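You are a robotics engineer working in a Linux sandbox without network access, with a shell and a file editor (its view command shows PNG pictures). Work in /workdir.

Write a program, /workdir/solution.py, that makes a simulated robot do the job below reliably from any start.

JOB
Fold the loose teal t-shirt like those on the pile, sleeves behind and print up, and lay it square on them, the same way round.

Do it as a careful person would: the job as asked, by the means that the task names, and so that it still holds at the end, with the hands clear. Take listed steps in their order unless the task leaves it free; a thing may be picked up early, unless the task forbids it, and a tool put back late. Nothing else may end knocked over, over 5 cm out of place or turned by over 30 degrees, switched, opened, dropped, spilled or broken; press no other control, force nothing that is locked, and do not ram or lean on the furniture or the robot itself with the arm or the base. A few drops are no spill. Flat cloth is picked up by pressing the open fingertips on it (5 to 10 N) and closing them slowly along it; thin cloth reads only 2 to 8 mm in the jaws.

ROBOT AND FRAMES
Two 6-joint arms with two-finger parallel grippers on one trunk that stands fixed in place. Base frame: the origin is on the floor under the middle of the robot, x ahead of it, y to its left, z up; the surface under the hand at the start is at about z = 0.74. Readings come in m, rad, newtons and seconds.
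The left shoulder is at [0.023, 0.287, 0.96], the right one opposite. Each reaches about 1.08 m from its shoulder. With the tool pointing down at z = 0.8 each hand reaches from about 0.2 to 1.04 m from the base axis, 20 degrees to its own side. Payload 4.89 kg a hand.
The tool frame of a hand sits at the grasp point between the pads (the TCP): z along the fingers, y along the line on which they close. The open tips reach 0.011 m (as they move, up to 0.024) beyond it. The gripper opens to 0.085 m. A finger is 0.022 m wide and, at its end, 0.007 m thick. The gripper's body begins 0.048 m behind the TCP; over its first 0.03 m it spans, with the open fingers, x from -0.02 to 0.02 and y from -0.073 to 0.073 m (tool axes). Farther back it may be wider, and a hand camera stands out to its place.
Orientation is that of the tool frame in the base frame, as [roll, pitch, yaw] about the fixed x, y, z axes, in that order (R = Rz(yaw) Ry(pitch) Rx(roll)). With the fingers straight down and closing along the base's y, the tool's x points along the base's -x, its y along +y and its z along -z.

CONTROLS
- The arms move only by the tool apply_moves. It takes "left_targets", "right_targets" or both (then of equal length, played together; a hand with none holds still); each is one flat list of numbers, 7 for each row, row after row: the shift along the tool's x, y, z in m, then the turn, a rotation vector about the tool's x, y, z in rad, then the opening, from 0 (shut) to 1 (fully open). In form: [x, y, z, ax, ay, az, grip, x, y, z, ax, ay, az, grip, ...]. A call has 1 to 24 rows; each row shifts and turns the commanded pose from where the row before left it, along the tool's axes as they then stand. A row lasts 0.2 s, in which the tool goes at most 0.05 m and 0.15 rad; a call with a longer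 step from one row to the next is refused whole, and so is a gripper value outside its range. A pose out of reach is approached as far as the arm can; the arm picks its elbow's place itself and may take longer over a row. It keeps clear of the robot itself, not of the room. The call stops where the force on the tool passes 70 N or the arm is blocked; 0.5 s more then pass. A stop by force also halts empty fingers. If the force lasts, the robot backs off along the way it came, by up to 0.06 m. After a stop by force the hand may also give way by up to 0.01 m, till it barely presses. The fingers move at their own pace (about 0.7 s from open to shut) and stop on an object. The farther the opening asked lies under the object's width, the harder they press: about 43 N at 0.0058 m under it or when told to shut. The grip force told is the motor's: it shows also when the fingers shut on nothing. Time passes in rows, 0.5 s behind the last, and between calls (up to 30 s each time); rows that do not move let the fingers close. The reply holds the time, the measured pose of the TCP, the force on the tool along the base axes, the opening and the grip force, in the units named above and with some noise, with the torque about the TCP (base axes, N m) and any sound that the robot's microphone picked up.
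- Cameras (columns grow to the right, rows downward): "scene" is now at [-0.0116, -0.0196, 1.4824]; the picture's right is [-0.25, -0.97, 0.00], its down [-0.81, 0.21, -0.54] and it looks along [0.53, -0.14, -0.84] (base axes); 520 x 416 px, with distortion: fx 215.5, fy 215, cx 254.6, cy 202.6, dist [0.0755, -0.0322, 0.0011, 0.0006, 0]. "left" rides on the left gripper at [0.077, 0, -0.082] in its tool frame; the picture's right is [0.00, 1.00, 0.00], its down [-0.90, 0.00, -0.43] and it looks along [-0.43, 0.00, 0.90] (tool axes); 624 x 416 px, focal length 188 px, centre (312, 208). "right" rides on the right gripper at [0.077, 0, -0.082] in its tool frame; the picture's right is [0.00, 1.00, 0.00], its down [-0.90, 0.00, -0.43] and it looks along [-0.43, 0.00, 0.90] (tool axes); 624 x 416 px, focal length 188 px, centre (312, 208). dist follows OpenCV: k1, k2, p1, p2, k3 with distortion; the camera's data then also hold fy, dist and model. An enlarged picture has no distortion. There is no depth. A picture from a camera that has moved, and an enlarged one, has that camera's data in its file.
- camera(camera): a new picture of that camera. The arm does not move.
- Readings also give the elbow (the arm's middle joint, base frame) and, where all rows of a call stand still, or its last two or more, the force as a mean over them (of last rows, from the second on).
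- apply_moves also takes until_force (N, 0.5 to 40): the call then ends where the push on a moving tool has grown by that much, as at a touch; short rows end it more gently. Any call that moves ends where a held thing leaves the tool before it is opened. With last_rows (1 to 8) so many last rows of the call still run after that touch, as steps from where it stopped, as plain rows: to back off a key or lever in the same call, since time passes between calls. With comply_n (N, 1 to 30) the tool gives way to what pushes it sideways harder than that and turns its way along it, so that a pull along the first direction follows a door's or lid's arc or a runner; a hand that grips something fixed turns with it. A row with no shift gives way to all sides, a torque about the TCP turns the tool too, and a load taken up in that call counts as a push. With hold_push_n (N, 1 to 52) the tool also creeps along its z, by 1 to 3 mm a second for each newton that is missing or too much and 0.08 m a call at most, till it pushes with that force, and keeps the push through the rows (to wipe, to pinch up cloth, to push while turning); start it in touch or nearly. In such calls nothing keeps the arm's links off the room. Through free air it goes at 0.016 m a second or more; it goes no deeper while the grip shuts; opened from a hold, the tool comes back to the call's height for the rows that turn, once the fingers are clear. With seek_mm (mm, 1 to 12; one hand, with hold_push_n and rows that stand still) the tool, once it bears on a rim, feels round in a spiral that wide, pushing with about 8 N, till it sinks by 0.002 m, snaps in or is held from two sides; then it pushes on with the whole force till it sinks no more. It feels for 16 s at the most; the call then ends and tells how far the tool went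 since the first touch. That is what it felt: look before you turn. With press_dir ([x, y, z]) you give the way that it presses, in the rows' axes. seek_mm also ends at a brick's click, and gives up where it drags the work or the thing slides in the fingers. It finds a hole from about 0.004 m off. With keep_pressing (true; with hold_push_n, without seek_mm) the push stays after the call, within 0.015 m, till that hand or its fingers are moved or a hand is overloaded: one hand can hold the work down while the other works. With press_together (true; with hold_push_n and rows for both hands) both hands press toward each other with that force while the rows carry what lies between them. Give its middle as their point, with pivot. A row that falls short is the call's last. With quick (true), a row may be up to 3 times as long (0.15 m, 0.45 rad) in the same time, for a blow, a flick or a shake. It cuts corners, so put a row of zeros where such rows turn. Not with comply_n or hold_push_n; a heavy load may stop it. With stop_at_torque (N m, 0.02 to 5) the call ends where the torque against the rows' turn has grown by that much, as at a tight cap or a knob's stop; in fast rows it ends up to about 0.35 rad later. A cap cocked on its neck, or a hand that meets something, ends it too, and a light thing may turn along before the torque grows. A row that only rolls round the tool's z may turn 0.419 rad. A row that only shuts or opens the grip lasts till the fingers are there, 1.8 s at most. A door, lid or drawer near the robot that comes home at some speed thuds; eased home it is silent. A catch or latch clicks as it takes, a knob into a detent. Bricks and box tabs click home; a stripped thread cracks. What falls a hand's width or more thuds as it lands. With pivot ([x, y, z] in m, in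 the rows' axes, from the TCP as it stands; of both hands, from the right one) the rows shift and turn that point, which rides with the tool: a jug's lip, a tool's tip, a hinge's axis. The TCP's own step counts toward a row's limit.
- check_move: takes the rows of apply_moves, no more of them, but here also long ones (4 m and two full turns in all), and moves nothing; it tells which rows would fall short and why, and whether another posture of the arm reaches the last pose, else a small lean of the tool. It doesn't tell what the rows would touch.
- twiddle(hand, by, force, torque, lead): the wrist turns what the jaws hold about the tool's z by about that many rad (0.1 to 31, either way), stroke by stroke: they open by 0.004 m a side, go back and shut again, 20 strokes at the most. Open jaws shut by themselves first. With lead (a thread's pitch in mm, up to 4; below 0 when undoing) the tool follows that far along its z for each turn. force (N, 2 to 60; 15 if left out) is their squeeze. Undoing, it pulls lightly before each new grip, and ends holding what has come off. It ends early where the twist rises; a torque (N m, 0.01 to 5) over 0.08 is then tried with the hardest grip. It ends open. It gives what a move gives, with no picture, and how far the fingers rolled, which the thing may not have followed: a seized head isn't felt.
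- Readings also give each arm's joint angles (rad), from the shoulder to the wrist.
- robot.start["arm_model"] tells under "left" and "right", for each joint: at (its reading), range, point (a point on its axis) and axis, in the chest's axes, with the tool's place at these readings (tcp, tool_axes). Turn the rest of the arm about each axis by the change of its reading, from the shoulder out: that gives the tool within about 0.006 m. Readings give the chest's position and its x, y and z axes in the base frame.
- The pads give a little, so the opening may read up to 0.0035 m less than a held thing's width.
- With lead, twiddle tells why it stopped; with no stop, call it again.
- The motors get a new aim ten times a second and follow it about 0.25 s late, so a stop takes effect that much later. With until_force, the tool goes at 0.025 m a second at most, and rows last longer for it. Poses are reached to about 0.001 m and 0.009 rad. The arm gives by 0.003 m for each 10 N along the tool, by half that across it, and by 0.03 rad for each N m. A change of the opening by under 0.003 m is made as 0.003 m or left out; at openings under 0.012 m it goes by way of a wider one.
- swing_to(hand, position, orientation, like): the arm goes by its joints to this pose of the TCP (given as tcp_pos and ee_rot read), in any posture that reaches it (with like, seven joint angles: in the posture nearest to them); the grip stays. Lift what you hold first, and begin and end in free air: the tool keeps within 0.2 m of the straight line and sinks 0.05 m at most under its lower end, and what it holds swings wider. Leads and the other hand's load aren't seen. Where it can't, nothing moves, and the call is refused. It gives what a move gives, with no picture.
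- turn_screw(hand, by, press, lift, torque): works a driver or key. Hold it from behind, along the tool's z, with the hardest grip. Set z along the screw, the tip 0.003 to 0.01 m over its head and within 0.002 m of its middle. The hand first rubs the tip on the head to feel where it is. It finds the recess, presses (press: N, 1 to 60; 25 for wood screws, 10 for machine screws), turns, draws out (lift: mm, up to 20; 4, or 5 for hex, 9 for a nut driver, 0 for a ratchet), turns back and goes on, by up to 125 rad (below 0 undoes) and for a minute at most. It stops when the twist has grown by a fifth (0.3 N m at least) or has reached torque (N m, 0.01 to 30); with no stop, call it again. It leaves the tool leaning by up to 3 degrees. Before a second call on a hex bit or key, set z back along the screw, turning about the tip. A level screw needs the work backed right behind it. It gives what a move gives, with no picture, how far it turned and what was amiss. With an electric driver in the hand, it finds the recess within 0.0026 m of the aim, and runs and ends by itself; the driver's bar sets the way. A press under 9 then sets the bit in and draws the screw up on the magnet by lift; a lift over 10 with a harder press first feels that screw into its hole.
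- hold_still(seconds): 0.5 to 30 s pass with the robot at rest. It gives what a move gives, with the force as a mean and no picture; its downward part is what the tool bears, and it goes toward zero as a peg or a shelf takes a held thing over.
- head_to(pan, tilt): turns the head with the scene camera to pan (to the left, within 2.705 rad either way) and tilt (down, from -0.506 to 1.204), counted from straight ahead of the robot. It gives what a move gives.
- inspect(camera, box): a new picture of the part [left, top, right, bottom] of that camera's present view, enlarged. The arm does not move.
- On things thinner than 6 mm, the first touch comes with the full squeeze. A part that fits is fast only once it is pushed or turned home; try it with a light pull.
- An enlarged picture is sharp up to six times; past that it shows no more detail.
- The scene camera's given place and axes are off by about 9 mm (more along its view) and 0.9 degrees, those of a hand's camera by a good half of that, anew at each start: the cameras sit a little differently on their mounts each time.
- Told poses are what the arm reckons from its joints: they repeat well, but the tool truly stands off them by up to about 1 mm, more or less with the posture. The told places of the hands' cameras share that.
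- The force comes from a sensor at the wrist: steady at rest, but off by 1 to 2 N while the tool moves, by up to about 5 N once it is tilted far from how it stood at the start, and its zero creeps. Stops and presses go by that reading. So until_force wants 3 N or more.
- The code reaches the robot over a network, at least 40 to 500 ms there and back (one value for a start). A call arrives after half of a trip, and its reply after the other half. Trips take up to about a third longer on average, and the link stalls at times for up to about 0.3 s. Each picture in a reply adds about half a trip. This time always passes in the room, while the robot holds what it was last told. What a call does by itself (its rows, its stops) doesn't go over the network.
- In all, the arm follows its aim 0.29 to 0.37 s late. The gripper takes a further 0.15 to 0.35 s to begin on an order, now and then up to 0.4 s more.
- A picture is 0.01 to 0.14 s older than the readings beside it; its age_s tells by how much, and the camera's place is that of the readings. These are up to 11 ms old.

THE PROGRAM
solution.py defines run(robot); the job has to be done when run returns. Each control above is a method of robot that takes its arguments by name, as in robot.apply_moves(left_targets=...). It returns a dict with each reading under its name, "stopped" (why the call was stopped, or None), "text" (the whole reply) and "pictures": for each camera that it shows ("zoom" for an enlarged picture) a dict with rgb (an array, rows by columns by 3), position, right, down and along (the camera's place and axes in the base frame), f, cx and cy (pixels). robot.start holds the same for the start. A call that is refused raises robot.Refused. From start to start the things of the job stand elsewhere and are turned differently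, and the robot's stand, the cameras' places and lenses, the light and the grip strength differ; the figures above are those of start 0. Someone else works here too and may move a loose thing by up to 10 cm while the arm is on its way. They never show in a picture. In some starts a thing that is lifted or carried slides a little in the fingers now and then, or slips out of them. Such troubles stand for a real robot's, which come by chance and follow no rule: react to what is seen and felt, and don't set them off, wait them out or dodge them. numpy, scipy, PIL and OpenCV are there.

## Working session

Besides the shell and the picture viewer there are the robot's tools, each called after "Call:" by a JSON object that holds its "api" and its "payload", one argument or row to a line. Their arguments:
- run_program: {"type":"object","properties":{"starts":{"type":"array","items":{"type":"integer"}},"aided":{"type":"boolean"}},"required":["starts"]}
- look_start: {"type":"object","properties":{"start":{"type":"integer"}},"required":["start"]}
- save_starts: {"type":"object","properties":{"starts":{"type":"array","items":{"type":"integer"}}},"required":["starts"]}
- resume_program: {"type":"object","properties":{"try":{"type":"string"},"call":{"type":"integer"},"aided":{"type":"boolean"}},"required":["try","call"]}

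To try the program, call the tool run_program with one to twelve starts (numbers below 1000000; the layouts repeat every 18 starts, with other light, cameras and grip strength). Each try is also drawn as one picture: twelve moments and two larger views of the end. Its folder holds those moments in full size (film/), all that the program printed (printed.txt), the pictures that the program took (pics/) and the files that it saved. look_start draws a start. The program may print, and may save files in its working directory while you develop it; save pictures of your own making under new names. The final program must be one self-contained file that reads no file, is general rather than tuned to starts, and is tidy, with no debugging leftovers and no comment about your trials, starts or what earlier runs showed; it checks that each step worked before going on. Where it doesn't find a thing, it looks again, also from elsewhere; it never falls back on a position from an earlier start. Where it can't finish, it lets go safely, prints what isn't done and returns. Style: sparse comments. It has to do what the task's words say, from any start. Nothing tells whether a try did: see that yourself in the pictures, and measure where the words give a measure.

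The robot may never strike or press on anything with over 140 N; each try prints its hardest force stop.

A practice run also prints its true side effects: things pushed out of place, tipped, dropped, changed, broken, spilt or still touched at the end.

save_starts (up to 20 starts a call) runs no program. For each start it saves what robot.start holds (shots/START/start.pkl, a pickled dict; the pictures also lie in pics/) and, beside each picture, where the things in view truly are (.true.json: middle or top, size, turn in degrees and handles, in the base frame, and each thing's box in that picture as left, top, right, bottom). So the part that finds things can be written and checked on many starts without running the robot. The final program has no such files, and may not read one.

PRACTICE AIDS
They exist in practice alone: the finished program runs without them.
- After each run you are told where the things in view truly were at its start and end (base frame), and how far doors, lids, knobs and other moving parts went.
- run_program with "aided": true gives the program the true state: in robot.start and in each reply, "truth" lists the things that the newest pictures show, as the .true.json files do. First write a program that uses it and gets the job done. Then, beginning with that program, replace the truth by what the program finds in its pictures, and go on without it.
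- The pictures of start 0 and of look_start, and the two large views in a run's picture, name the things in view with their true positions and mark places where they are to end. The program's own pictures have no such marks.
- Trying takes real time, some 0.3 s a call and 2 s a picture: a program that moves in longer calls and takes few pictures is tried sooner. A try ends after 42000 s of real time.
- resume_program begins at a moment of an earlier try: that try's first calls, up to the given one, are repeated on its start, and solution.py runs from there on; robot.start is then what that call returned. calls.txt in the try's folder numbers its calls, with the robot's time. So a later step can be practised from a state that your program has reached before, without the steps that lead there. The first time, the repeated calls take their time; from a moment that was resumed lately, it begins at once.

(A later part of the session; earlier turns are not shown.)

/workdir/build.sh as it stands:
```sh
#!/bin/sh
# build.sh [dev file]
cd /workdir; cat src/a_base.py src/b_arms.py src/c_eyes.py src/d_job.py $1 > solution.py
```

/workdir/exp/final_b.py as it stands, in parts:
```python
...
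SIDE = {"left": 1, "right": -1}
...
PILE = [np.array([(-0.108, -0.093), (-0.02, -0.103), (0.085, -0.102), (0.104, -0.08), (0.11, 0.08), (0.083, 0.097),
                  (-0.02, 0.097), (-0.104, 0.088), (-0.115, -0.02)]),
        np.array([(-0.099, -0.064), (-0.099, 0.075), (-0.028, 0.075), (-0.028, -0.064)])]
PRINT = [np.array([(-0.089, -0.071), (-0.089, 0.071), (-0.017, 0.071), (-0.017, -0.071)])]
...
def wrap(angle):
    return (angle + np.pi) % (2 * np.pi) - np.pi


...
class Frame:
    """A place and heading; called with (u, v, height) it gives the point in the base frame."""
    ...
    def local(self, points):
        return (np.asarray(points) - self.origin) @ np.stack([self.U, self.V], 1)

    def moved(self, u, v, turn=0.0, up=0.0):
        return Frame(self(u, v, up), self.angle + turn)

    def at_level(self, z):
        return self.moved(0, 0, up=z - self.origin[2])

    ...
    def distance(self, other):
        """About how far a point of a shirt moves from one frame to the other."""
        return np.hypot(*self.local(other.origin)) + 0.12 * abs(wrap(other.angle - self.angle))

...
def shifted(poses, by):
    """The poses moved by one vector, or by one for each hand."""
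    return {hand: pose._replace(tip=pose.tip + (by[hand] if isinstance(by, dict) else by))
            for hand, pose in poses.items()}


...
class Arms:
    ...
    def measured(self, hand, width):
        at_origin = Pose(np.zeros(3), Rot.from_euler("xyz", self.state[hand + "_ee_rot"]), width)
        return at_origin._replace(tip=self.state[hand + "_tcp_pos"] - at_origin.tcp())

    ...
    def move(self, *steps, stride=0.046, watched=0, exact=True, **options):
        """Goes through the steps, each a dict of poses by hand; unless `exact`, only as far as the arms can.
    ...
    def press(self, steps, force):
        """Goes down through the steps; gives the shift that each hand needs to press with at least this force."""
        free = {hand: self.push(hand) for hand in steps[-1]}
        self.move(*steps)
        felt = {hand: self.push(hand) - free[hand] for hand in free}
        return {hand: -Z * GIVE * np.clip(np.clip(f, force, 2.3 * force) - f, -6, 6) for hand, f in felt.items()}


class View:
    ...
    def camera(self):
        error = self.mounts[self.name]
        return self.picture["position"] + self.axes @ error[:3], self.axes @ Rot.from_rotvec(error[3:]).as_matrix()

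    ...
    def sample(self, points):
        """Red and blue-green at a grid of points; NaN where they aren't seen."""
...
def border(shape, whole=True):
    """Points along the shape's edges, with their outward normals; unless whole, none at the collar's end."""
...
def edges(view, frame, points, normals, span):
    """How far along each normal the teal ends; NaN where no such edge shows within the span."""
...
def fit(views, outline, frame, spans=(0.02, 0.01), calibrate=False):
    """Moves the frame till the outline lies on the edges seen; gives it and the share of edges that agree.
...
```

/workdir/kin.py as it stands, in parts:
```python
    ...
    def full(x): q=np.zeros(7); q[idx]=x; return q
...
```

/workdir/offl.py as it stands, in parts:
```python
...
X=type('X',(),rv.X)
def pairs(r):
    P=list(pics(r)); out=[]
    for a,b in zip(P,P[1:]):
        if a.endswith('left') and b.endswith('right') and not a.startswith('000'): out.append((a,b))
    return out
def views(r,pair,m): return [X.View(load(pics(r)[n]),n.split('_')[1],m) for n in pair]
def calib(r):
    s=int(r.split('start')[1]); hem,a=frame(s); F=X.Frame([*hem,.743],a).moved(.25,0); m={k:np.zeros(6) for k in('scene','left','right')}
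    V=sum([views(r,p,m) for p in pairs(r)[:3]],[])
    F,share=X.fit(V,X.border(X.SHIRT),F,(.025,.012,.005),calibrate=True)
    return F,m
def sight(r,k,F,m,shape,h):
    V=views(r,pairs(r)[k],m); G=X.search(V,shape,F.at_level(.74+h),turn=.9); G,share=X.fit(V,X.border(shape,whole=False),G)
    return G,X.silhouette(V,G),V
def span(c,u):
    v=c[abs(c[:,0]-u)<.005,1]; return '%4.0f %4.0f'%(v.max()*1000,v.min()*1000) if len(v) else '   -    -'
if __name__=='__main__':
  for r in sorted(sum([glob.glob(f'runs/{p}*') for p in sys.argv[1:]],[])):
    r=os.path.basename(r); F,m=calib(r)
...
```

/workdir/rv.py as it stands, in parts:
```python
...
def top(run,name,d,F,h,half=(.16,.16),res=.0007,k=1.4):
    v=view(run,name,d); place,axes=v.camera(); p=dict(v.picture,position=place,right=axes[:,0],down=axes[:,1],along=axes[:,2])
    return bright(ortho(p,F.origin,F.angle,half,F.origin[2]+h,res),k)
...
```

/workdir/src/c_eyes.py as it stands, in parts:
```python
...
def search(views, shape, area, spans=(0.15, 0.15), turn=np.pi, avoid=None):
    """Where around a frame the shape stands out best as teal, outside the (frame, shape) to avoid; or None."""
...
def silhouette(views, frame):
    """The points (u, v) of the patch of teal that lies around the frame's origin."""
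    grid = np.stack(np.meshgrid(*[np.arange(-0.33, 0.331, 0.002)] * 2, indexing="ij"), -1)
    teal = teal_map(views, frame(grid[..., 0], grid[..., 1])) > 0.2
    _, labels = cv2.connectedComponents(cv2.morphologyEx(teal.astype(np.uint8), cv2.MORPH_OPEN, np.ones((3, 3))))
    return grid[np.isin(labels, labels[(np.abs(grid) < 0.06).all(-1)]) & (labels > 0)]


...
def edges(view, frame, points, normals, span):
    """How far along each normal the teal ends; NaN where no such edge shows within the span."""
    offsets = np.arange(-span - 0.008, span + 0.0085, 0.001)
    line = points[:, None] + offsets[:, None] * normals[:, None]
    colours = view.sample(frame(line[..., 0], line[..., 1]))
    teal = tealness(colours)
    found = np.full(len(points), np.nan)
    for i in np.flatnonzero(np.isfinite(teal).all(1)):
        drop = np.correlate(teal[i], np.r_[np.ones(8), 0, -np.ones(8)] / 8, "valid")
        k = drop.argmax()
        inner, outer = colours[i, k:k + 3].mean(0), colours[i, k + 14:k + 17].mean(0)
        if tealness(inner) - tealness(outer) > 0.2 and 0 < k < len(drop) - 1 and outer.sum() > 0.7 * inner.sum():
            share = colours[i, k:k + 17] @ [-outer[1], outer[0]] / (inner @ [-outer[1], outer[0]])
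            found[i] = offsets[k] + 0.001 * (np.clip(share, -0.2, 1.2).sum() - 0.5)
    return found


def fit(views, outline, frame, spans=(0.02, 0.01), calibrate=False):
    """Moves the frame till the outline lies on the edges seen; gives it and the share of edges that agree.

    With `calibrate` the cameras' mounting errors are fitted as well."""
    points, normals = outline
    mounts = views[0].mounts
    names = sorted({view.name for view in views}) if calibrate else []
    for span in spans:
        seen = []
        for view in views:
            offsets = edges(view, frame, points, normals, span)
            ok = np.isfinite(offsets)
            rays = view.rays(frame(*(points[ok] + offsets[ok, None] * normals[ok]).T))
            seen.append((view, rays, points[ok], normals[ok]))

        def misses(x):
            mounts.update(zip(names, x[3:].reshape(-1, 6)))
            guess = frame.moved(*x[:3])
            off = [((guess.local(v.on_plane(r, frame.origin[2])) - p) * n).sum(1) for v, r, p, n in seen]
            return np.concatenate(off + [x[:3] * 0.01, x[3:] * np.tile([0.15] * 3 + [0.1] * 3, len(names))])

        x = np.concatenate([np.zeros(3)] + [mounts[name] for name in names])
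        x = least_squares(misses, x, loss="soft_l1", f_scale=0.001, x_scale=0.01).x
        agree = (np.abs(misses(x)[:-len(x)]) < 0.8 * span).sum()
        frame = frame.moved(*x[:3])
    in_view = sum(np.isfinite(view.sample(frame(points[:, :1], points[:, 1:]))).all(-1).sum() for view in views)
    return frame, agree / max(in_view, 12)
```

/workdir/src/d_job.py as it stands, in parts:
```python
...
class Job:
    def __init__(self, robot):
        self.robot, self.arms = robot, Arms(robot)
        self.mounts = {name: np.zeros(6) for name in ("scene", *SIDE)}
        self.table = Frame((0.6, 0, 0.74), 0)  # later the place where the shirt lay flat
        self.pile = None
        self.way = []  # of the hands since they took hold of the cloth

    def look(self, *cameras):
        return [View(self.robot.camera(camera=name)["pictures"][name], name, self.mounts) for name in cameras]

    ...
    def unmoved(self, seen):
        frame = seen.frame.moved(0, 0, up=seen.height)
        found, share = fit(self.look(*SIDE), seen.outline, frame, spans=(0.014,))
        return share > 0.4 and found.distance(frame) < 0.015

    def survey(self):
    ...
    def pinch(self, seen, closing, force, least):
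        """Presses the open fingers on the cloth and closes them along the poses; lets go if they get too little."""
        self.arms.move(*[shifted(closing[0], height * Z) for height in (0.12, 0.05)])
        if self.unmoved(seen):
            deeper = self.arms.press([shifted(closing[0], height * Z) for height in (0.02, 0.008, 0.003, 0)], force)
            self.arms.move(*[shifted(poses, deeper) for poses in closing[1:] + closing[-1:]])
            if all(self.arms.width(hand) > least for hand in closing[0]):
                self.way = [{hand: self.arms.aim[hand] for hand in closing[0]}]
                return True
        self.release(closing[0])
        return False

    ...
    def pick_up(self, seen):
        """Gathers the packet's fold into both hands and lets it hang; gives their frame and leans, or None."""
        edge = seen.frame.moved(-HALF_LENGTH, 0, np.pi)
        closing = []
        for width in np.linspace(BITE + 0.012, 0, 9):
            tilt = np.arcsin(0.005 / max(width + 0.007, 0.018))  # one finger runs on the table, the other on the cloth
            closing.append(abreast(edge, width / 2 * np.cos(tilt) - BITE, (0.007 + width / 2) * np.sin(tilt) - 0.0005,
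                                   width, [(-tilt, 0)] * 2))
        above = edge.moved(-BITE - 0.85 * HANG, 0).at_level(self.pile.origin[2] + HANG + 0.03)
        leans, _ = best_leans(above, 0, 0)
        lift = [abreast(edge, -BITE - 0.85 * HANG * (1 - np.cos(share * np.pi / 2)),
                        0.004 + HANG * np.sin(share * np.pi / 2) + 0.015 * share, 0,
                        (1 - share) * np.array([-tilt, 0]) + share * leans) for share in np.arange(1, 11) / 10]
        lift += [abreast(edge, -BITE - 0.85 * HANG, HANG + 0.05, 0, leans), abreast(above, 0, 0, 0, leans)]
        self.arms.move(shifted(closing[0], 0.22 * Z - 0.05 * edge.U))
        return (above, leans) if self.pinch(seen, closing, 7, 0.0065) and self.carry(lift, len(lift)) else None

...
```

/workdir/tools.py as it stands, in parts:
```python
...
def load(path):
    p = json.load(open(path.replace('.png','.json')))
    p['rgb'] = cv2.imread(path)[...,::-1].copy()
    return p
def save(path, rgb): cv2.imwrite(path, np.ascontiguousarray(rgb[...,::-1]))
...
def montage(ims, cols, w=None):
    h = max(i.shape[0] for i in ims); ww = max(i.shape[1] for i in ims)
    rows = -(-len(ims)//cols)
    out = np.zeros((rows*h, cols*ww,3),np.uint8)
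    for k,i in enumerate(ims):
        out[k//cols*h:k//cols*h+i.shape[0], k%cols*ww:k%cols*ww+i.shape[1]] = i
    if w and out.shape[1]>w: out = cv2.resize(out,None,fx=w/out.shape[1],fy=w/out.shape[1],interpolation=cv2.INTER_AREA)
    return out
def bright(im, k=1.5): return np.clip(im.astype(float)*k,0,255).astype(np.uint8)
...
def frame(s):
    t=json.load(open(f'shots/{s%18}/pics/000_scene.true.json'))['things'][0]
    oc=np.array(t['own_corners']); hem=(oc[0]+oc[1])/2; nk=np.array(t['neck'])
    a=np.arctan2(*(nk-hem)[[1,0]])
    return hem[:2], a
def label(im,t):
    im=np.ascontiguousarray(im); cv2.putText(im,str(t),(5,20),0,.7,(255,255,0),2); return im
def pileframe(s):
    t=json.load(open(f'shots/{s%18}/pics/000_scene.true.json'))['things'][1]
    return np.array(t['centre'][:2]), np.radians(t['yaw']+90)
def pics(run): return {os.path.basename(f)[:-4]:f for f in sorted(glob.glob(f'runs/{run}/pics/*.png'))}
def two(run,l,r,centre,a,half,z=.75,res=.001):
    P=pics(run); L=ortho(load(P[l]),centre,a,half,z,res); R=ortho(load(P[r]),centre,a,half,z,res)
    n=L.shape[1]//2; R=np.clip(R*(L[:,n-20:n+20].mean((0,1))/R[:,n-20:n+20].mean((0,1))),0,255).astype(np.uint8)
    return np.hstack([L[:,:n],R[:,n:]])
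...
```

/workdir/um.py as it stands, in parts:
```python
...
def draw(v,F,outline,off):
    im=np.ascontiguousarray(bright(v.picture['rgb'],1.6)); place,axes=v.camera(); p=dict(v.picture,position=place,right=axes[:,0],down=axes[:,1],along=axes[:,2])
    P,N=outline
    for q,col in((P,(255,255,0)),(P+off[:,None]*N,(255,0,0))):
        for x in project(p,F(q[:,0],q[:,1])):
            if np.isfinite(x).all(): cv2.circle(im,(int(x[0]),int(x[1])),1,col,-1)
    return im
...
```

View /workdir/v/a.png

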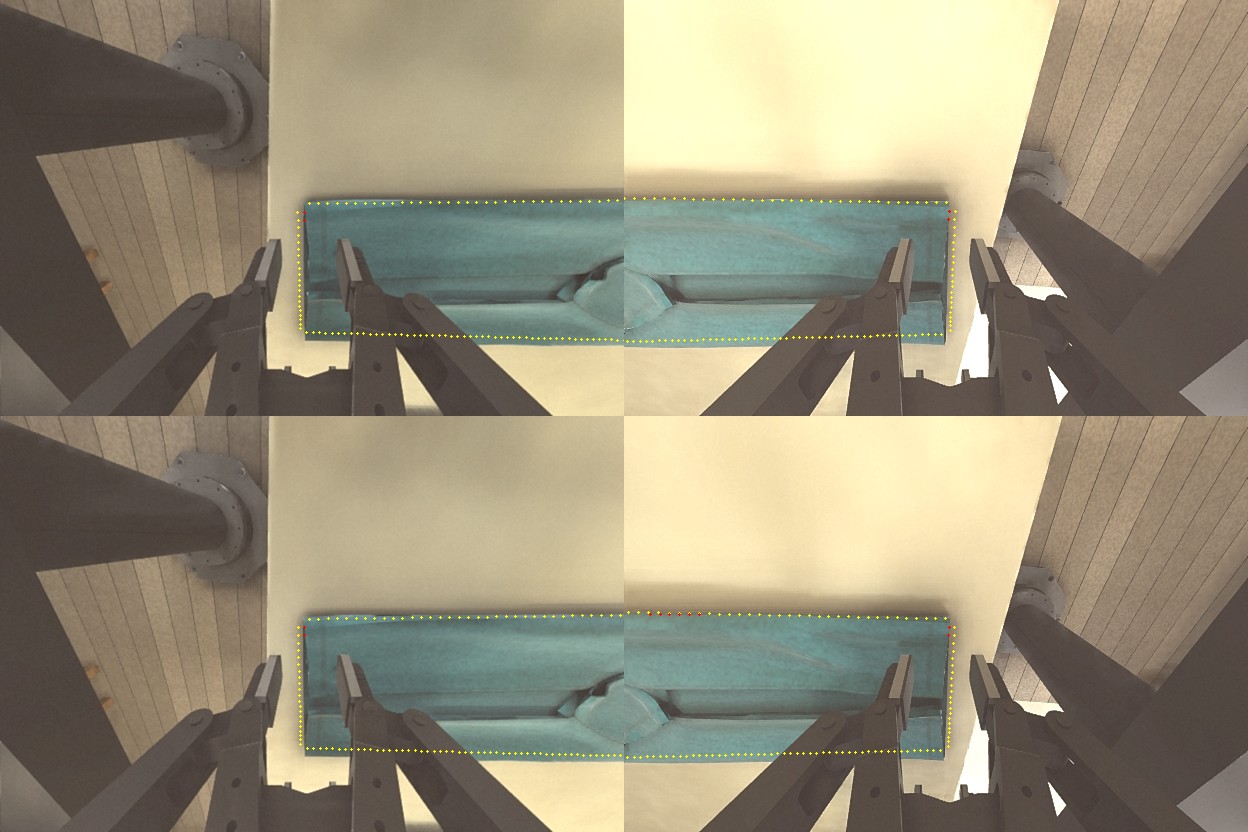

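```bash
cd /workdir && grep -h "pinch<pick_up" runs/012*/log.txt | awk 'NR%4==0' | cut -c1-170 | head -14; cat > um2.py <<'EOF'
from offl import *
def visible(V,G,out,span):
    P,N=out; o=np.array([-span-.008,span+.008]); L=P[:,None]+o[:,None]*N[:,None]
    return [int(np.isfinite(v.sample(G(L[...,0],L[...,1]))).all((1,2)).sum()) for v in V]
for r in sorted(sum([glob.glob(f'runs/{p}*') for p in sys.argv[1:]],[])):
    r=os.path.basename(r); F,m=calib(r); row=[]
    for k,shape,h,G0 in((3,X.SHIRT,.003,F),(5,X.HALF_FOLDED,.003,F),(7,X.STRIP,.003,F),(9,X.PACKET,.012,F.moved(.122,0)),(11,X.PACKET,.012,F.moved(-.065,0,np.pi))):
        if '3006' in r and k>7: break
        G,c,_=sight(r,k,G0,m,shape,h); out=X.border(shape,whole=False)
        V=views(r,pairs(r)[k+1],m); H,share=X.fit(V,out,G,spans=(.014,))
        found=[int(np.isfinite(X.edges(v,G,*out,.014)).sum()) for v in V]; vis=visible(V,G,out,.014)
        row.append('%.2f d%2.0f %2d/%2d %2d/%2d'%(share,H.distance(G)*1000,found[0],vis[0],found[1],vis[1]))
    print(r[9:].rjust(5),' | '.join(row),flush=True)
EOF
OMP_NUM_THREADS=1 python3 um2.py 018 > /tmp/u1.txt 2>&1 & OMP_NUM_THREADS=1 python3 um2.py 028 > /tmp/u2.txt 2>&1; wait; cat /tmp/u1.txt /tmp/u2.txt
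cat > exp/r5.py <<'EOF'


def run(robot):
    s = robot.start
    print(*[f"{h[0]} p={s[h+'_tcp_pos']} w={s[h+'_gripper_width']} F={s[h+'_ft_force']}" for h in SIDE], s.get("stopped"))
    for c in SIDE:
        robot.camera(camera=c)
    A = Arms(robot)
    A.aim = {h: A.measured(h, 0) for h in SIDE}
    A.move(shifted(A.aim, 0.03 * Z), exact=False)
    s = A.state
    print(*[f"{h[0]} p={s[h+'_tcp_pos']} w={s[h+'_gripper_width']} F={s[h+'_ft_force']}" for h in SIDE], s.get("stopped"))
    for c in SIDE:
        robot.camera(camera=c)
EOF
./build.sh exp/r5.py
```

```text
   fit unmoved<pinch<pick_up<put_on_pile share 0.92 moved 0.001
  79 pic left look<unmoved<pinch<pick_up<put_on_pile
  82 t=149.2 pinch<pick_up<put_on_pile | l z=0.7688 F=[2.0, -0.5, 9.8] w=0.0083 | r z=0.7692 F=[2.3, 0.8, 10.0] w=0.009 
   fit unmoved<pinch<pick_up<put_on_pile share 0.92 moved 0.0033
  80 pic left look<unmoved<pinch<pick_up<put_on_pile
  83 t=140.0 pinch<pick_up<put_on_pile | l z=0.7691 F=[3.3, -2.7, 10.1] w=0.0072 | r z=0.7694 F=[3.2, -1.2, 10.8] w=0.0084 
   fit unmoved<pinch<pick_up<put_on_pile share 0.75 moved 0.0034
  80 pic left look<unmoved<pinch<pick_up<put_on_pile
  83 t=148.9 pinch<pick_up<put_on_pile | l z=0.7691 F=[3.3, -1.1, 10.9] w=0.0084 | r z=0.7696 F=[4.3, 1.2, 13.2] w=0.0075 
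   fit unmoved<pinch<pick_up<put_on_pile share 0.94 moved 0.0048
  79 pic left look<unmoved<pinch<pick_up<put_on_pile
  82 t=134.1 pinch<pick_up<put_on_pile | l z=0.7691 F=[3.1, -1.1, 11.0] w=0.008 | r z=0.7688 F=[3.1, 1.7, 7.8] w=0.0073 
   fit unmoved<pinch<pick_up<put_on_pile share 0.92 moved 0.0019
  79 pic left look<unmoved<pinch<pick_up<put_on_pile
  140 0.95 d 3 25/25 35/35 | 0.94 d 5 39/40 24/24 | 0.49 d 7 22/22 12/12 | 0.95 d 4  0/ 0 40/42 | 0.85 d 3 27/31 26/31
  141 0.94 d 3 23/23 36/36 | 0.88 d 5 32/33 24/24 | 0.46 d 6 25/25  7/ 7 | 0.98 d 8  0/ 0 42/42 | 0.94 d 3 31/31 28/31
  142 0.95 d 2 25/25 37/37 | 0.90 d 5 39/41 24/24 | 0.88 d 7 35/35 30/30 | 1.00 d 5  0/ 0 42/42 | 0.86 d 5 29/31 27/31
  143 0.94 d 3 24/24 35/35 | 0.85 d 6 32/35 24/24 | 0.96 d 7 33/33 33/33 | 0.95 d 3  0/ 0 42/44 | 0.81 d 2 31/31 23/32
  144 0.92 d 2 25/25 36/36 | 0.96 d 4 40/40 24/24 | 0.74 d 8 19/19 35/35 | 0.93 d 6  0/ 0 39/42 | 0.89 d 3 29/30 30/32
  145 0.97 d 3 25/25 35/35 | 0.94 d 4 41/41 23/23 | 0.89 d 6 36/36 28/28 | 0.98 d 8  0/ 0 42/42 | 0.89 d 1 31/31 28/31
  146 0.94 d 3 25/25 35/35 | 0.88 d 4 37/38 23/23 | 0.70 d10 35/35 15/15 | 0.93 d 2  0/ 0 39/42 | 0.94 d 2 28/32 31/31
  147 0.95 d 3 24/24 37/37 | 0.89 d 5 33/34 25/25 | 0.53 d 7  2/ 2 35/35 | 0.98 d 5  0/ 0 43/43 | 0.94 d 2 30/30 29/32
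  148 0.97 d 3 23/23 36/36 | 0.90 d 3 33/33 24/24 | 0.54 d 6  3/ 3 34/34 | 0.98 d 5  0/ 0 41/43 | 0.89 d 2 28/31 31/32
  149 0.94 d 3 24/24 34/34 | 0.88 d 3 35/35 24/24 | 0.82 d 7 34/34 22/22 | 0.95 d10  0/ 0 39/42 | 0.86 d 4 27/31 27/30
  150 0.95 d 3 25/25 34/34 | 0.87 d 3 37/37 23/23 | 0.51 d 5 34/34  1/ 1 | 0.98 d 7  0/ 0 40/42 | 0.65 d 7 30/31 14/22
  151 0.94 d 3 25/25 39/39 | 0.97 d 6 40/40 26/26 | 0.97 d 6 35/35 38/38 | 1.02 d 6  0/ 0 44/44 | 0.90 d 2 31/31 28/32
 1010 0.95 d 3 25/25 35/35 | 0.88 d 3 34/35 24/24 | 0.96 d 7 34/34 33/33 | 0.98 d 8  0/ 0 42/43 | 0.89 d 1 30/31 27/32
  152 0.94 d 3 23/23 35/35 | 0.87 d 6 30/33 24/24 | 0.83 d 8 22/22 33/33 | 0.93 d 8  0/ 0 40/43 | 0.87 d 3 28/31 27/32
  153 0.94 d 3 25/25 34/34 | 0.94 d 4 38/38 23/24 | 0.83 d 6 25/25 32/32 | 0.98 d 9  0/ 0 42/43 | 0.87 d 4 27/31 28/32
  154 0.94 d 5 24/24 37/37 | 0.85 d 3 31/34 25/25 | 0.79 d 9 31/31 24/24 | 1.00 d 7  0/ 0 42/43 | 0.89 d 4 30/31 28/31
  155 0.97 d 2 24/24 36/36 | 0.85 d 4 32/35 24/24 | 0.96 d 6 33/33 34/34 | 1.00 d 3  0/ 0 43/43 | 0.90 d 5 30/31 28/32
  156 0.95 d 1 24/24 36/36 | 0.86 d 3 31/34 24/24 | 0.99 d 7 33/33 35/35 | 0.93 d 4  0/ 0 40/43 | 0.91 d 2 28/32 32/32
  157 0.95 d 4 25/25 37/37 | 0.85 d 3 33/36 25/25 | 0.70 d 7 32/32 18/18 | 0.93 d 4  0/ 0 40/42 | 0.87 d 2 28/31 27/31
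 2019 0.95 d 2 24/24 36/36 | 0.92 d 4 33/33 23/23 | 0.96 d 6 32/32 34/34 | 0.95 d 5  0/ 0 41/43 | 0.89 d 3 29/31 28/32
 3006 0.95 d 3 24/24 35/35 | 0.88 d 3 35/35 24/24 | 0.06 d 6  2/ 2  2/ 2
 4010 0.94 d 2 23/23 38/38 | 0.87 d 4 30/33 25/25 | 0.90 d 5 27/27 37/37 | 1.00 d 4  0/ 0 43/43 | 0.87 d 4 27/31 28/32
50014 0.94 d 3 23/23 39/39 | 0.85 d 5 31/34 25/25 | 0.96 d 6 32/32 37/37 | 0.95 d 6  0/ 0 41/43 | 0.86 d 5 28/31 28/32
  907 0.93 d 2 23/23 33/33 | 0.91 d 4 34/34 24/24 | 0.66 d 9 32/32 12/12 | 0.98 d 5  0/ 0 42/42 | 0.79 d 5 31/31 20/23
```

Call:
{"api": "resume_program", "payload": {
  "try": "028_start907",
  "call": 77,
  "aided": true
}}

```text
start 907: the program ran to its end; ended at 128 s after 5 calls; force stops 0; side effects: recital tee is still touched; picture: runs/029_start907/film.png
truly, at the start (base frame, m): teal recital t-shirt middle [0.627, -0.046, 0.742], its own corners (two of the hem, then the upper outer ends) [[0.353, -0.206, 0.742], [0.383, 0.158, 0.743], [0.776, 0.217, 0.743], [0.731, -0.33, 0.743]], the middle of its top edge [0.85, -0.064, 0.742], 100% lying open; folded recital t-shirt middle [0.493, -0.503, 0.792], turned -67.0 degrees; folded recital t-shirt middle [0.499, -0.509, 0.771], turned -66.0 degrees; folded recital t-shirt middle [0.502, -0.5, 0.75], turned -69.0 degrees
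truly, at the end (base frame, m): teal recital t-shirt middle [0.565, -0.041, 0.754], its own corners (two of the hem, then the upper outer ends) [[0.445, -0.013, 0.742], [0.452, -0.081, 0.745], [0.556, 0.026, 0.749], [0.546, -0.103, 0.753]], the middle of its top edge [0.453, -0.027, 0.742], 23% lying open; folded recital t-shirt middle [0.502, -0.5, 0.75], turned -69.0 degrees; folded recital t-shirt middle [0.493, -0.503, 0.792], turned -67.0 degrees; folded recital t-shirt middle [0.499, -0.509, 0.771], turned -66.0 degrees
l p=[0.6535, 0.0279, 0.7681] w=0.0072 F=[2.9, -0.7, 10.7] r p=[0.6407, -0.1228, 0.7687] w=0.0064 F=[2.3, -0.7, 13.1] None
l p=[0.6519, 0.0284, 0.7925] w=0.0068 F=[0.1, 0.6, -0.2] r p=[0.6385, -0.1226, 0.7923] w=0.0064 F=[-1.3, -0.9, -0.4] None
```

```bash
cd /workdir && ./build.sh && ls runs | tail -1
```

```text
029_start907
```

```bash
cd /workdir && grep -h " t=.*pinch<pick_up" runs/0{09,1}*/log.txt 2>/dev/null | grep -v press | grep -o "l z.*" | awk '{print}' | grep -o "w=0.0[01][0-9]*" | sort | uniq -c | awk '{printf "%s×%s ", $2,$1}'; echo; for k in "fold<fold_hem" "fold<fold_side"; do grep -h " t=.* pinch<$k" runs/012*/log.txt | grep -o "w=0.00[0-9]*" | sort | uniq -c | awk '{printf "%s×%s ", $2,$1}'; echo; done; python3 -c "
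from tools import *
P=pics('029_start907'); N=list(P)
ims=[label(cv2.resize(bright(load(P[n])['rgb'][150:350,190:434],1.7),None,fx=1.9,fy=1.9,interpolation=cv2.INTER_CUBIC),n) for n in N]
r='028_start907'; hem,a=frame(907); U=np.array([np.cos(a),np.sin(a)]); c=hem+.185*U
import offl
pp=offl.pairs(r); print(pp)
for k in (11,13,15): ims.append(label(bright(two(r,*pp[k],c,a,(.16,.16),.755,res=.00075),1.5),pp[k][0]))
save('v/a.png',montage(ims,4))"
```

```text
w=0.0068×4 w=0.0071×4 w=0.0072×2 w=0.0073×1 w=0.0075×4 w=0.0076×5 w=0.008×11 w=0.0083×1 w=0.0084×5 w=0.0086×1 w=0.0087×1 w=0.0088×3 w=0.009×1 w=0.0094×1 
w=0.0032×2 w=0.0033×1 w=0.0035×1 w=0.0036×1 w=0.0038×1 w=0.0039×1 w=0.004×1 w=0.0042×1 w=0.0043×2 w=0.0044×2 w=0.0046×1 w=0.0048×1 w=0.0051×1 w=0.0052×2 w=0.0053×2 w=0.0057×1 w=0.0059×1 w=0.006×1 w=0.0064×1 
w=0.0023×1 w=0.0024×2 w=0.0027×4 w=0.0029×1 w=0.0032×6 w=0.0033×1 w=0.0034×1 w=0.0035×1 w=0.0036×6 w=0.0038×2 w=0.004×2 w=0.0042×1 w=0.0043×1 w=0.0044×4 w=0.0045×3 w=0.0046×2 w=0.0048×6 w=0.0049×1 w=0.0056×1 w=0.006×1 w=0.0061×1 
[('009_left', '010_right'), ('013_left', '014_right'), ('018_left', '019_right'), ('021_left', '022_right'), ('026_left', '027_right'), ('037_left', '038_right'), ('042_left', '043_right'), ('052_left', '053_right'), ('056_left', '057_right'), ('065_left', '066_right'), ('068_left', '069_right'), ('079_left', '080_right'), ('093_left', '094_right'), ('100_left', '101_right'), ('113_left', '114_right'), ('120_left', '121_right'), ('132_left', '133_right'), ('140_left', '141_right')]
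```

View /workdir/v/a.png

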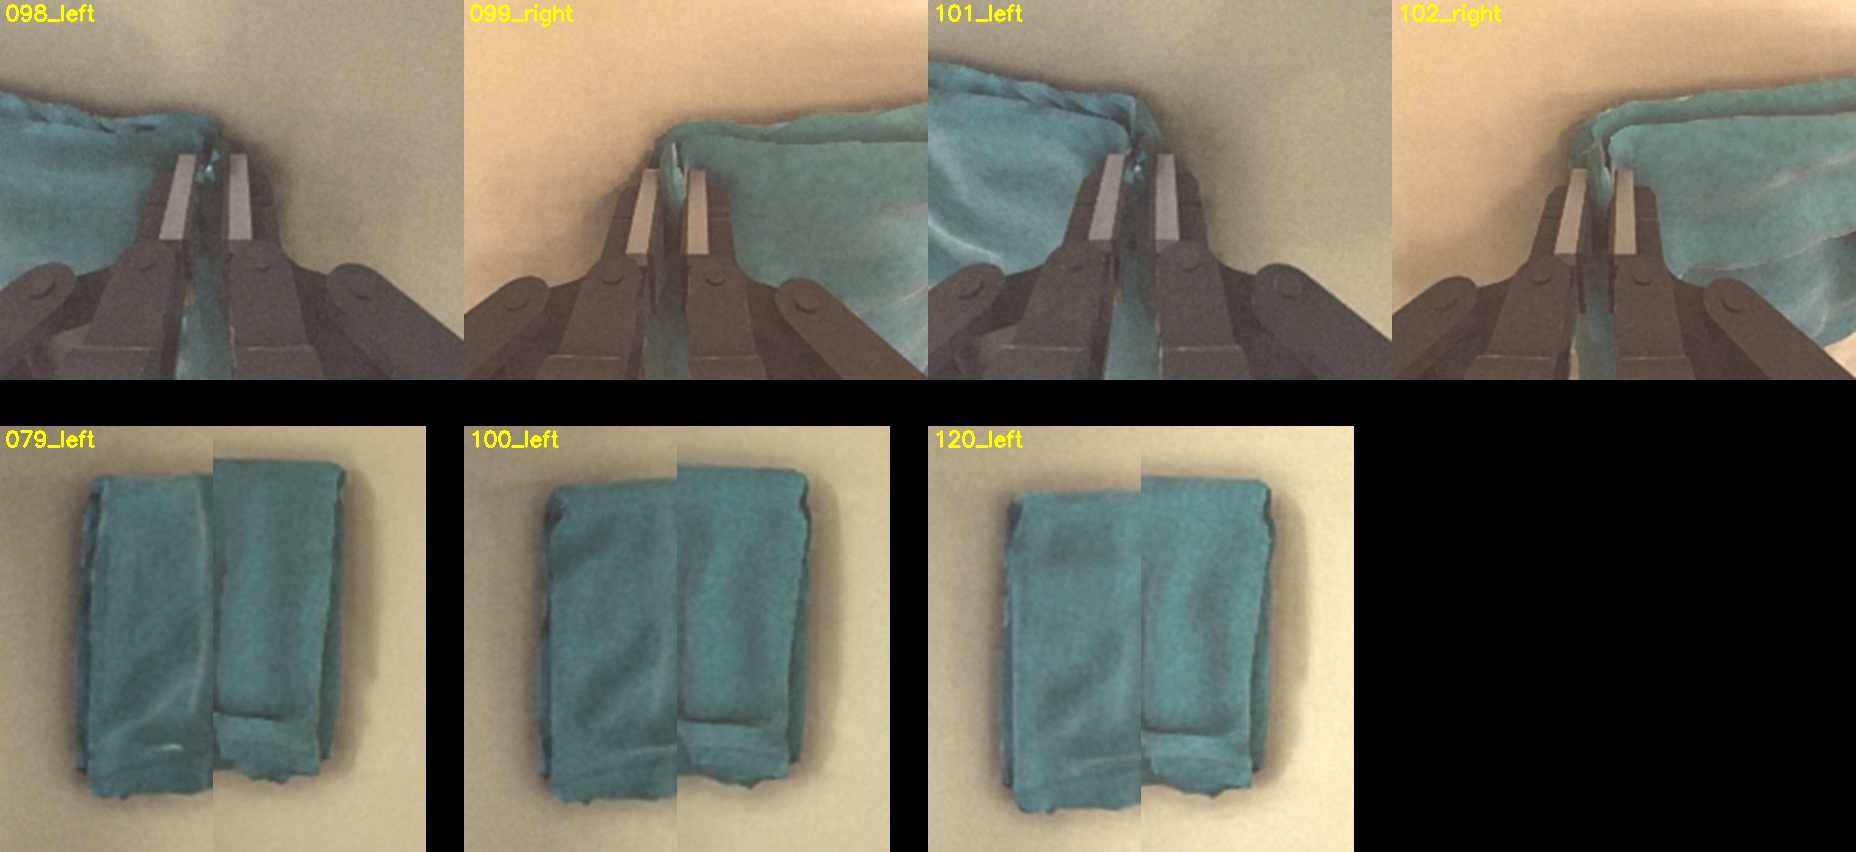

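```bash
cd /workdir && python3 - <<'EOF'
def sub(path, a, b):
    s=open(path).read()
    assert s.count(a)==1, (path, a, s.count(a))
    open(path,'w').write(s.replace(a,b))
C,D='src/c_eyes.py','src/d_job.py'
sub(C,'''"""How far along each normal the teal ends; NaN where no such edge shows within the span."""''',
'''"""How far along each normal the teal ends (NaN if not within the span), and how many of them are in view."""''')
sub(C,"""    found = np.full(len(points), np.nan)
    for i in np.flatnonzero(np.isfinite(teal).all(1)):
""","""    found, in_view = np.full(len(points), np.nan), np.flatnonzero(np.isfinite(teal).all(1))
    for i in in_view:
""")
sub(C,"""    return found

""","""    return found, len(in_view)

""")
sub(C,"""        seen = []
        for view in views:
            offsets = edges(view, frame, points, normals, span)
            ok = np.isfinite(offsets)
""","""        seen, in_view = [], 0
        for view in views:
            offsets, count = edges(view, frame, points, normals, span)
            ok, in_view = np.isfinite(offsets), in_view + count
""")
sub(C,"""    in_view = sum(np.isfinite(view.sample(frame(points[:, :1], points[:, 1:]))).all(-1).sum() for view in views)
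""","")
sub(D,"""        frame = seen.frame.moved(0, 0, up=seen.height)
        found, share = fit(self.look(*SIDE), seen.outline, frame, spans=(0.014,))
        return share > 0.4 and found.distance(frame) < 0.015
""",'''        """A last look from close by; its doubt lapses if the cloth is then found in the same place again."""
        frame = seen.frame.moved(0, 0, up=seen.height)
        found, share = fit(self.look(*SIDE), seen.outline, frame, spans=(0.014,))
        confirmed = self.doubted and self.doubted.distance(frame) < 0.008
        self.doubted = None if confirmed or share > 0.4 and found.distance(frame) < 0.015 else frame
        return not self.doubted
''')
sub(D,"""        self.pile = None
""","""        self.pile = self.doubted = None
""")
sub(D,"""        self.arms.move(*[shifted(closing[0], height * Z) for height in (0.12, 0.05)])
        if self.unmoved(seen):
            deeper = self.arms.press([shifted(closing[0], height * Z) for height in (0.02, 0.008, 0.003, 0)], force)
""","""        descent = [shifted(closing[0], height * Z) for height in (0.12, 0.08, 0.045, 0.02, 0.008, 0.003, 0)]
        self.arms.move(*descent[:2])
        if self.unmoved(seen):
            deeper = self.arms.press(descent[2:], force)
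""")
sub(D,"self.pinch(seen, closing, 7, 0.0065)","self.pinch(seen, closing, 7, 0.0055)")
EOF
./build.sh; cat > um3.py <<'EOF'
from offl import *
for r in sorted(sum([glob.glob(f'runs/{p}*') for p in sys.argv[1:]],[])):
    r=os.path.basename(r)
    if '3006' in r or '907' in r: continue
    s=int(r.split('start')[1]); hem,a=frame(s); F=X.Frame([*hem,.743],a).moved(.25,0); m={k:np.zeros(6) for k in('scene','left','right')}
    pp=pairs(r); V=sum([views(r,p,m) for p in pp[:3]],[])
    F,share=X.fit(V,X.border(X.SHIRT),X.search(V[-2:],X.SHIRT,F,turn=.3),(.025,.012,.005),calibrate=True); row=['cal %.2f |'%share]
    for k,shape,h,G0 in((3,X.SHIRT,.003,F),(5,X.HALF_FOLDED,.003,F),(7,X.STRIP,.003,F),(9,X.PACKET,.012,F.moved(.122,0)),(11,X.PACKET,.012,F.moved(-.065,0,np.pi))):
        V=views(r,pp[k],m); G=X.search(V,shape,G0.at_level(.74+h),turn=.9); G,share=X.fit(V,X.border(shape,whole=False),G); row.append('%.2f'%share)
    row.append('turn %.2f off %.0f |'%(X.wrap(G.angle-G0.angle),np.hypot(*G0.local(G.origin))*1000))
    c,a=pileframe(s); P=X.Frame([*c,.802],a); N=[n for n in pics(r) if n.endswith('right')]; paired={p[1] for p in pp}
    singles=[n for n in N if n not in paired and not n.startswith('000')]
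    for n in singles[:-1]:
        V=views(r,[n],m); G,share=X.fit(V,X.border(X.PILE),X.search(V,X.PILE,P)); row.append('pile %.2f (%3.0f %3.0f %4.1f)'%(share,*P.local(G.origin)*1000,np.degrees(G.angle-P.angle)))
    V=views(r,pp[-1],m); H,share=X.fit(V,X.border(X.PILE),G); row.append('| over %.2f d%2.0f |'%(share,H.distance(G)*1000))
    V=views(r,singles[-1:],m); top=G.moved(0,0,up=.025); H,share=X.fit(V,X.border(X.PRINT),top,(.025,.01)); S=X.silhouette(V,top)
    row.append('print %.2f off %2.0f sil %3.0f %3.0f'%(share,np.abs(top.local(H(*X.PRINT[0].T))-X.PRINT[0]).max()*1000,*np.abs(S).max(0)*1000))
    print(r[9:].rjust(5),*row,flush=True)
EOF
OMP_NUM_THREADS=1 python3 um3.py 018 > /tmp/u1.txt 2>&1 & OMP_NUM_THREADS=1 python3 um3.py 028 > /tmp/u2.txt 2>&1; wait; cat /tmp/u1.txt /tmp/u2.txt; for s in 018_start140 018_start150 028_start4010 028_start153 028_start152; do echo $s $(awk '{printf "%s", substr($4,1,1)}' runs/$s/calls.txt); done
```

```text
  140 cal 1.00 | 1.00 1.00 0.99 0.93 0.92 turn -0.00 off 2 | pile 1.00 ( -0  -1 -0.5) pile 1.00 (  0  -0 -0.6) | over 0.89 d21 | print 1.00 off  8 sil 122 104
  141 cal 1.00 | 1.00 1.00 1.00 0.96 0.94 turn -0.00 off 2 | pile 1.00 ( -1  -0  0.0) pile 1.00 ( -1  -0  0.1) | over 0.81 d20 | print 1.00 off  7 sil 120 108
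  142 cal 1.00 | 1.00 1.00 1.00 0.94 0.90 turn -0.01 off 3 | pile 0.99 (  0  -0 -0.4) pile 0.99 ( -1   0 -0.3) | over 0.79 d16 | print 1.00 off  6 sil 120 104
  143 cal 1.00 | 1.00 0.99 0.99 0.80 0.75 turn -0.03 off 4 | pile 1.00 ( -1   1  0.0) pile 1.00 ( -1   0 -0.0) | over 0.71 d16 | print 1.00 off  7 sil 122 106
  144 cal 1.00 | 1.00 1.00 1.00 0.96 0.92 turn -0.02 off 5 | pile 1.00 ( -2  -0 -0.4) pile 1.00 ( -0   0 -0.5) | over 0.60 d12 | print 1.00 off  1 sil 120 112
  145 cal 1.00 | 1.00 1.00 1.00 0.95 0.94 turn -0.03 off 2 | pile 1.00 (  0   1  0.7) pile 1.00 (  1   1  0.5) | over 0.81 d16 | print 1.00 off 11 sil 126 108
  146 cal 1.00 | 1.00 1.00 0.99 0.93 0.94 turn -0.04 off 3 | pile 1.00 (  1  -2 -0.2) pile 1.00 (  1  -1  0.1) | over 0.72 d17 | print 1.00 off  9 sil 116 110
  147 cal 1.00 | 1.00 1.00 0.99 0.98 0.96 turn -0.05 off 2 | pile 1.00 ( -1   1  0.0) pile 1.00 ( -1   0 -0.1) | over 0.73 d19 | print 0.85 off 12 sil 124 116
  148 cal 1.00 | 1.00 1.00 1.00 0.98 0.94 turn -0.02 off 1 | pile 1.00 (  1   0  0.5) pile 1.00 (  1  -1  0.4) | over 0.81 d18 | print 0.98 off  4 sil 120 100
  149 cal 1.00 | 1.00 0.99 0.99 0.89 0.86 turn -0.02 off 1 | pile 1.00 (  2   0 -0.1) pile 0.99 (  2  -0 -0.2) | over 0.77 d15 | print 1.00 off  7 sil 124 100
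  150 cal 1.00 | 1.00 0.91 0.99 0.88 0.82 turn -0.03 off 0 | pile 1.00 (  1   1  0.2) pile 1.00 (  1   0  0.0) | over 0.85 d21 | print 1.00 off 11 sil 124 106
  151 cal 1.00 | 1.00 1.00 1.00 0.89 0.88 turn -0.02 off 2 | pile 1.00 ( -0   2 -0.6) pile 1.00 ( -0   1 -0.6) | over 0.77 d17 | print 1.00 off  7 sil 118 104
 1010 cal 1.00 | 1.00 0.99 0.99 0.94 0.92 turn -0.01 off 3 | pile 1.00 ( -1  -1  0.1) pile 1.00 (  0  -1 -0.0) | over 0.74 d19 | print 1.00 off 10 sil 120 102
  152 cal 1.00 | 1.00 0.99 0.96 0.86 0.92 turn -0.03 off 2 | pile 1.00 ( -0  -1 -0.2) pile 1.00 (  0  -1 -0.3) | over 0.83 d11 | print 1.00 off  7 sil 124 108
  153 cal 1.00 | 1.00 1.00 1.00 0.93 0.88 turn -0.03 off 2 | pile 1.00 (  1  -0 -0.2) pile 1.00 (  2  -1 -0.2) | over 0.84 d22 | print 1.00 off  6 sil 124 104
  154 cal 1.00 | 1.00 0.98 0.97 0.96 0.90 turn -0.02 off 2 | pile 1.00 ( -2  -1 -0.0) pile 0.99 ( -2  -1 -0.2) | over 0.68 d21 | print 1.00 off  6 sil 124  98
  155 cal 1.00 | 1.00 0.99 0.98 0.95 0.88 turn -0.01 off 1 | pile 1.00 ( -0   1 -0.2) pile 1.00 ( -0   1 -0.1) | over 0.80 d10 | print 1.00 off  6 sil 122 104
  156 cal 1.00 | 1.00 1.00 1.00 0.95 0.93 turn -0.04 off 5 | pile 1.00 (  1   1 -0.4) pile 1.00 (  1   1 -0.4) | over 0.81 d13 | print 1.00 off  6 sil 128 100
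  157 cal 1.00 | 1.00 0.99 0.99 0.95 0.94 turn -0.04 off 2 | pile 1.00 (  1  -0 -0.2) pile 0.99 (  1  -0 -0.2) | over 0.85 d18 | print 1.00 off  9 sil 122 104
 2019 cal 1.00 | 1.00 1.00 1.00 0.93 0.93 turn -0.02 off 3 | pile 1.00 (  0   1  0.1) pile 1.00 (  1   1  0.1) | over 0.71 d20 | print 1.00 off  8 sil 120 104
 4010 cal 1.00 | 1.00 1.00 0.99 0.96 0.92 turn -0.01 off 2 | pile 1.00 (  1   0 -0.8) pile 1.00 (  1   0 -0.7) | over 0.80 d16 | print 1.00 off 10 sil 128 106
50014 cal 1.00 | 1.00 0.99 0.97 0.93 0.93 turn -0.03 off 2 | pile 1.00 ( -0   0 -0.3) pile 1.00 ( -1   0 -0.5) | over 0.73 d20 | print 1.00 off  8 sil 120 102
018_start140 ccaaaaaccaccaaccaccaaccaaaaaaccaaccaaaaaaccaccaaaaaccaccaaaaaaccacaaaacaaccaaaaaccaaaaaac
018_start150 ccaaaaaccaccaaccaccaaccaaaaaaccaaccaaaaaaccaccaaaaaccaccaaaaaaccacaaaacaaccaaaaaccaaaaaac
028_start4010 ccaaaaaccaccaaccaccaaccaaaaaaccaaccaaaaaaccaccaaaaaccaccaaaaaaccacaaaacaaccaaaaaccaaaaaac
028_start153 ccaaaaaccaccaaccaccaaccaaaaaaccaaccaaaaaaccaccaaaaaccaccaaaaaaccacaaaacaaccaaaaccaaaaaac
028_start152 ccaaaaaccaccaaccaccaaccaaaaaaccaaccaaaaaaccaccaaaaaccaccaaaaaccacaaaacaaccaaaaccaaaaac
```

```bash
cd /workdir && cat > um4.py <<'EOF'
from offl import *
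for r in sorted(sum([glob.glob(f'runs/{p}*') for p in sys.argv[1:]],[])):
    r=os.path.basename(r)
    if '3006' in r: continue
    s=int(r.split('start')[1]); F,m=calib(r); pp=pairs(r); c,a=pileframe(s); P=X.Frame([*c,.802],a); V=views(r,pp[-1],m); row=[]
    for shape in (X.PILE,X.PILE[1:]):
        H,share=X.fit(V,X.border(shape),P); row.append('%.2f (%3.0f %3.0f %4.1f) d%2.0f'%(share,*P.local(H.origin)*1000,np.degrees(H.angle-P.angle),H.distance(P)*1000))
    print(r[9:].rjust(5),*row,sep=' | ',flush=True)
EOF
OMP_NUM_THREADS=1 python3 um4.py 018 > /tmp/u1.txt 2>&1 & OMP_NUM_THREADS=1 python3 um4.py 028 > /tmp/u2.txt 2>&1; wait; cat /tmp/u1.txt /tmp/u2.txt; python3 - <<'EOF'
from offl import *
ims=[]
for r in ('018_start140','018_start144'):
    s=int(r.split('start')[1]); F,m=calib(r); c,a=pileframe(s); P=X.Frame([*c,.802],a); out=X.border(X.PILE)
    from um import draw
    for v in views(r,pairs(r)[-1],m): ims.append(draw(v,P,out,X.edges(v,P,*out,.02)[0]))
save('v/a.png',montage(ims,2))
EOF
```

```text
  140 | 0.90 (  5  -9 -5.6) d22 | 1.00 (  2  -3 -3.3) d11
  141 | 0.81 (  4  -8 -4.9) d20 | 1.00 (  2  -3 -3.2) d10
  142 | 0.82 (  4  -8 -3.7) d17 | 1.00 (  2  -3 -3.1) d10
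  143 | 0.73 (  4  -5 -4.5) d15 | 1.00 ( -0  -0 -0.7) d 2
  144 | 0.60 (  1  -8 -2.3) d13 | 1.00 (  1  -0 -1.3) d 3
  145 | 0.83 (  5  -7 -3.0) d14 | 1.00 (  3  -3 -2.4) d 9
  146 | 0.73 (  4 -10 -3.9) d19 | 1.00 (  2  -4 -2.6) d10
  147 | 0.72 (  4  -7 -4.9) d19 | 1.00 (  0  -0 -0.6) d 2
  148 | 0.84 (  5 -10 -3.7) d18 | 1.00 (  3  -5 -2.9) d12
  149 | 0.76 (  4  -8 -3.6) d17 | 1.00 (  3  -4 -2.5) d10
  150 | 0.85 (  5 -10 -4.8) d21 | 0.94 (  3  -4 -2.2) d 9
  151 | 0.76 (  4  -5 -4.4) d16 | 0.97 (  3  -2 -2.8) d 9
 1010 | 0.74 (  4  -9 -5.0) d20 | 1.00 (  2  -5 -3.5) d12
  152 | 0.83 (  3  -4 -3.4) d13 | 0.95 (  2  -3 -2.4) d 8
  153 | 0.84 (  6 -11 -5.4) d24 | 1.00 (  3  -6 -3.6) d14
  154 | 0.67 (  2  -9 -5.9) d21 | 1.00 ( -1  -4 -3.3) d10
  155 | 0.80 (  3  -3 -2.6) d 9 | 0.97 (  2  -1 -1.6) d 6
  156 | 0.81 (  5  -5 -3.6) d14 | 1.00 (  3  -2 -2.2) d 9
  157 | 0.85 (  5  -9 -4.6) d20 | 1.00 (  2  -5 -3.6) d13
 2019 | 0.70 (  6  -8 -4.6) d19 | 1.00 (  1   1 -0.1) d 2
 4010 | 0.80 (  5  -7 -4.5) d18 | 1.00 (  3  -2 -3.1) d11
50014 | 0.71 (  5  -7 -5.4) d20 | 1.00 (  2  -1 -3.1) d 9
  907 | 0.71 (  4  -6 -4.9) d18 | 1.00 (  2  -2 -2.6) d 8
```

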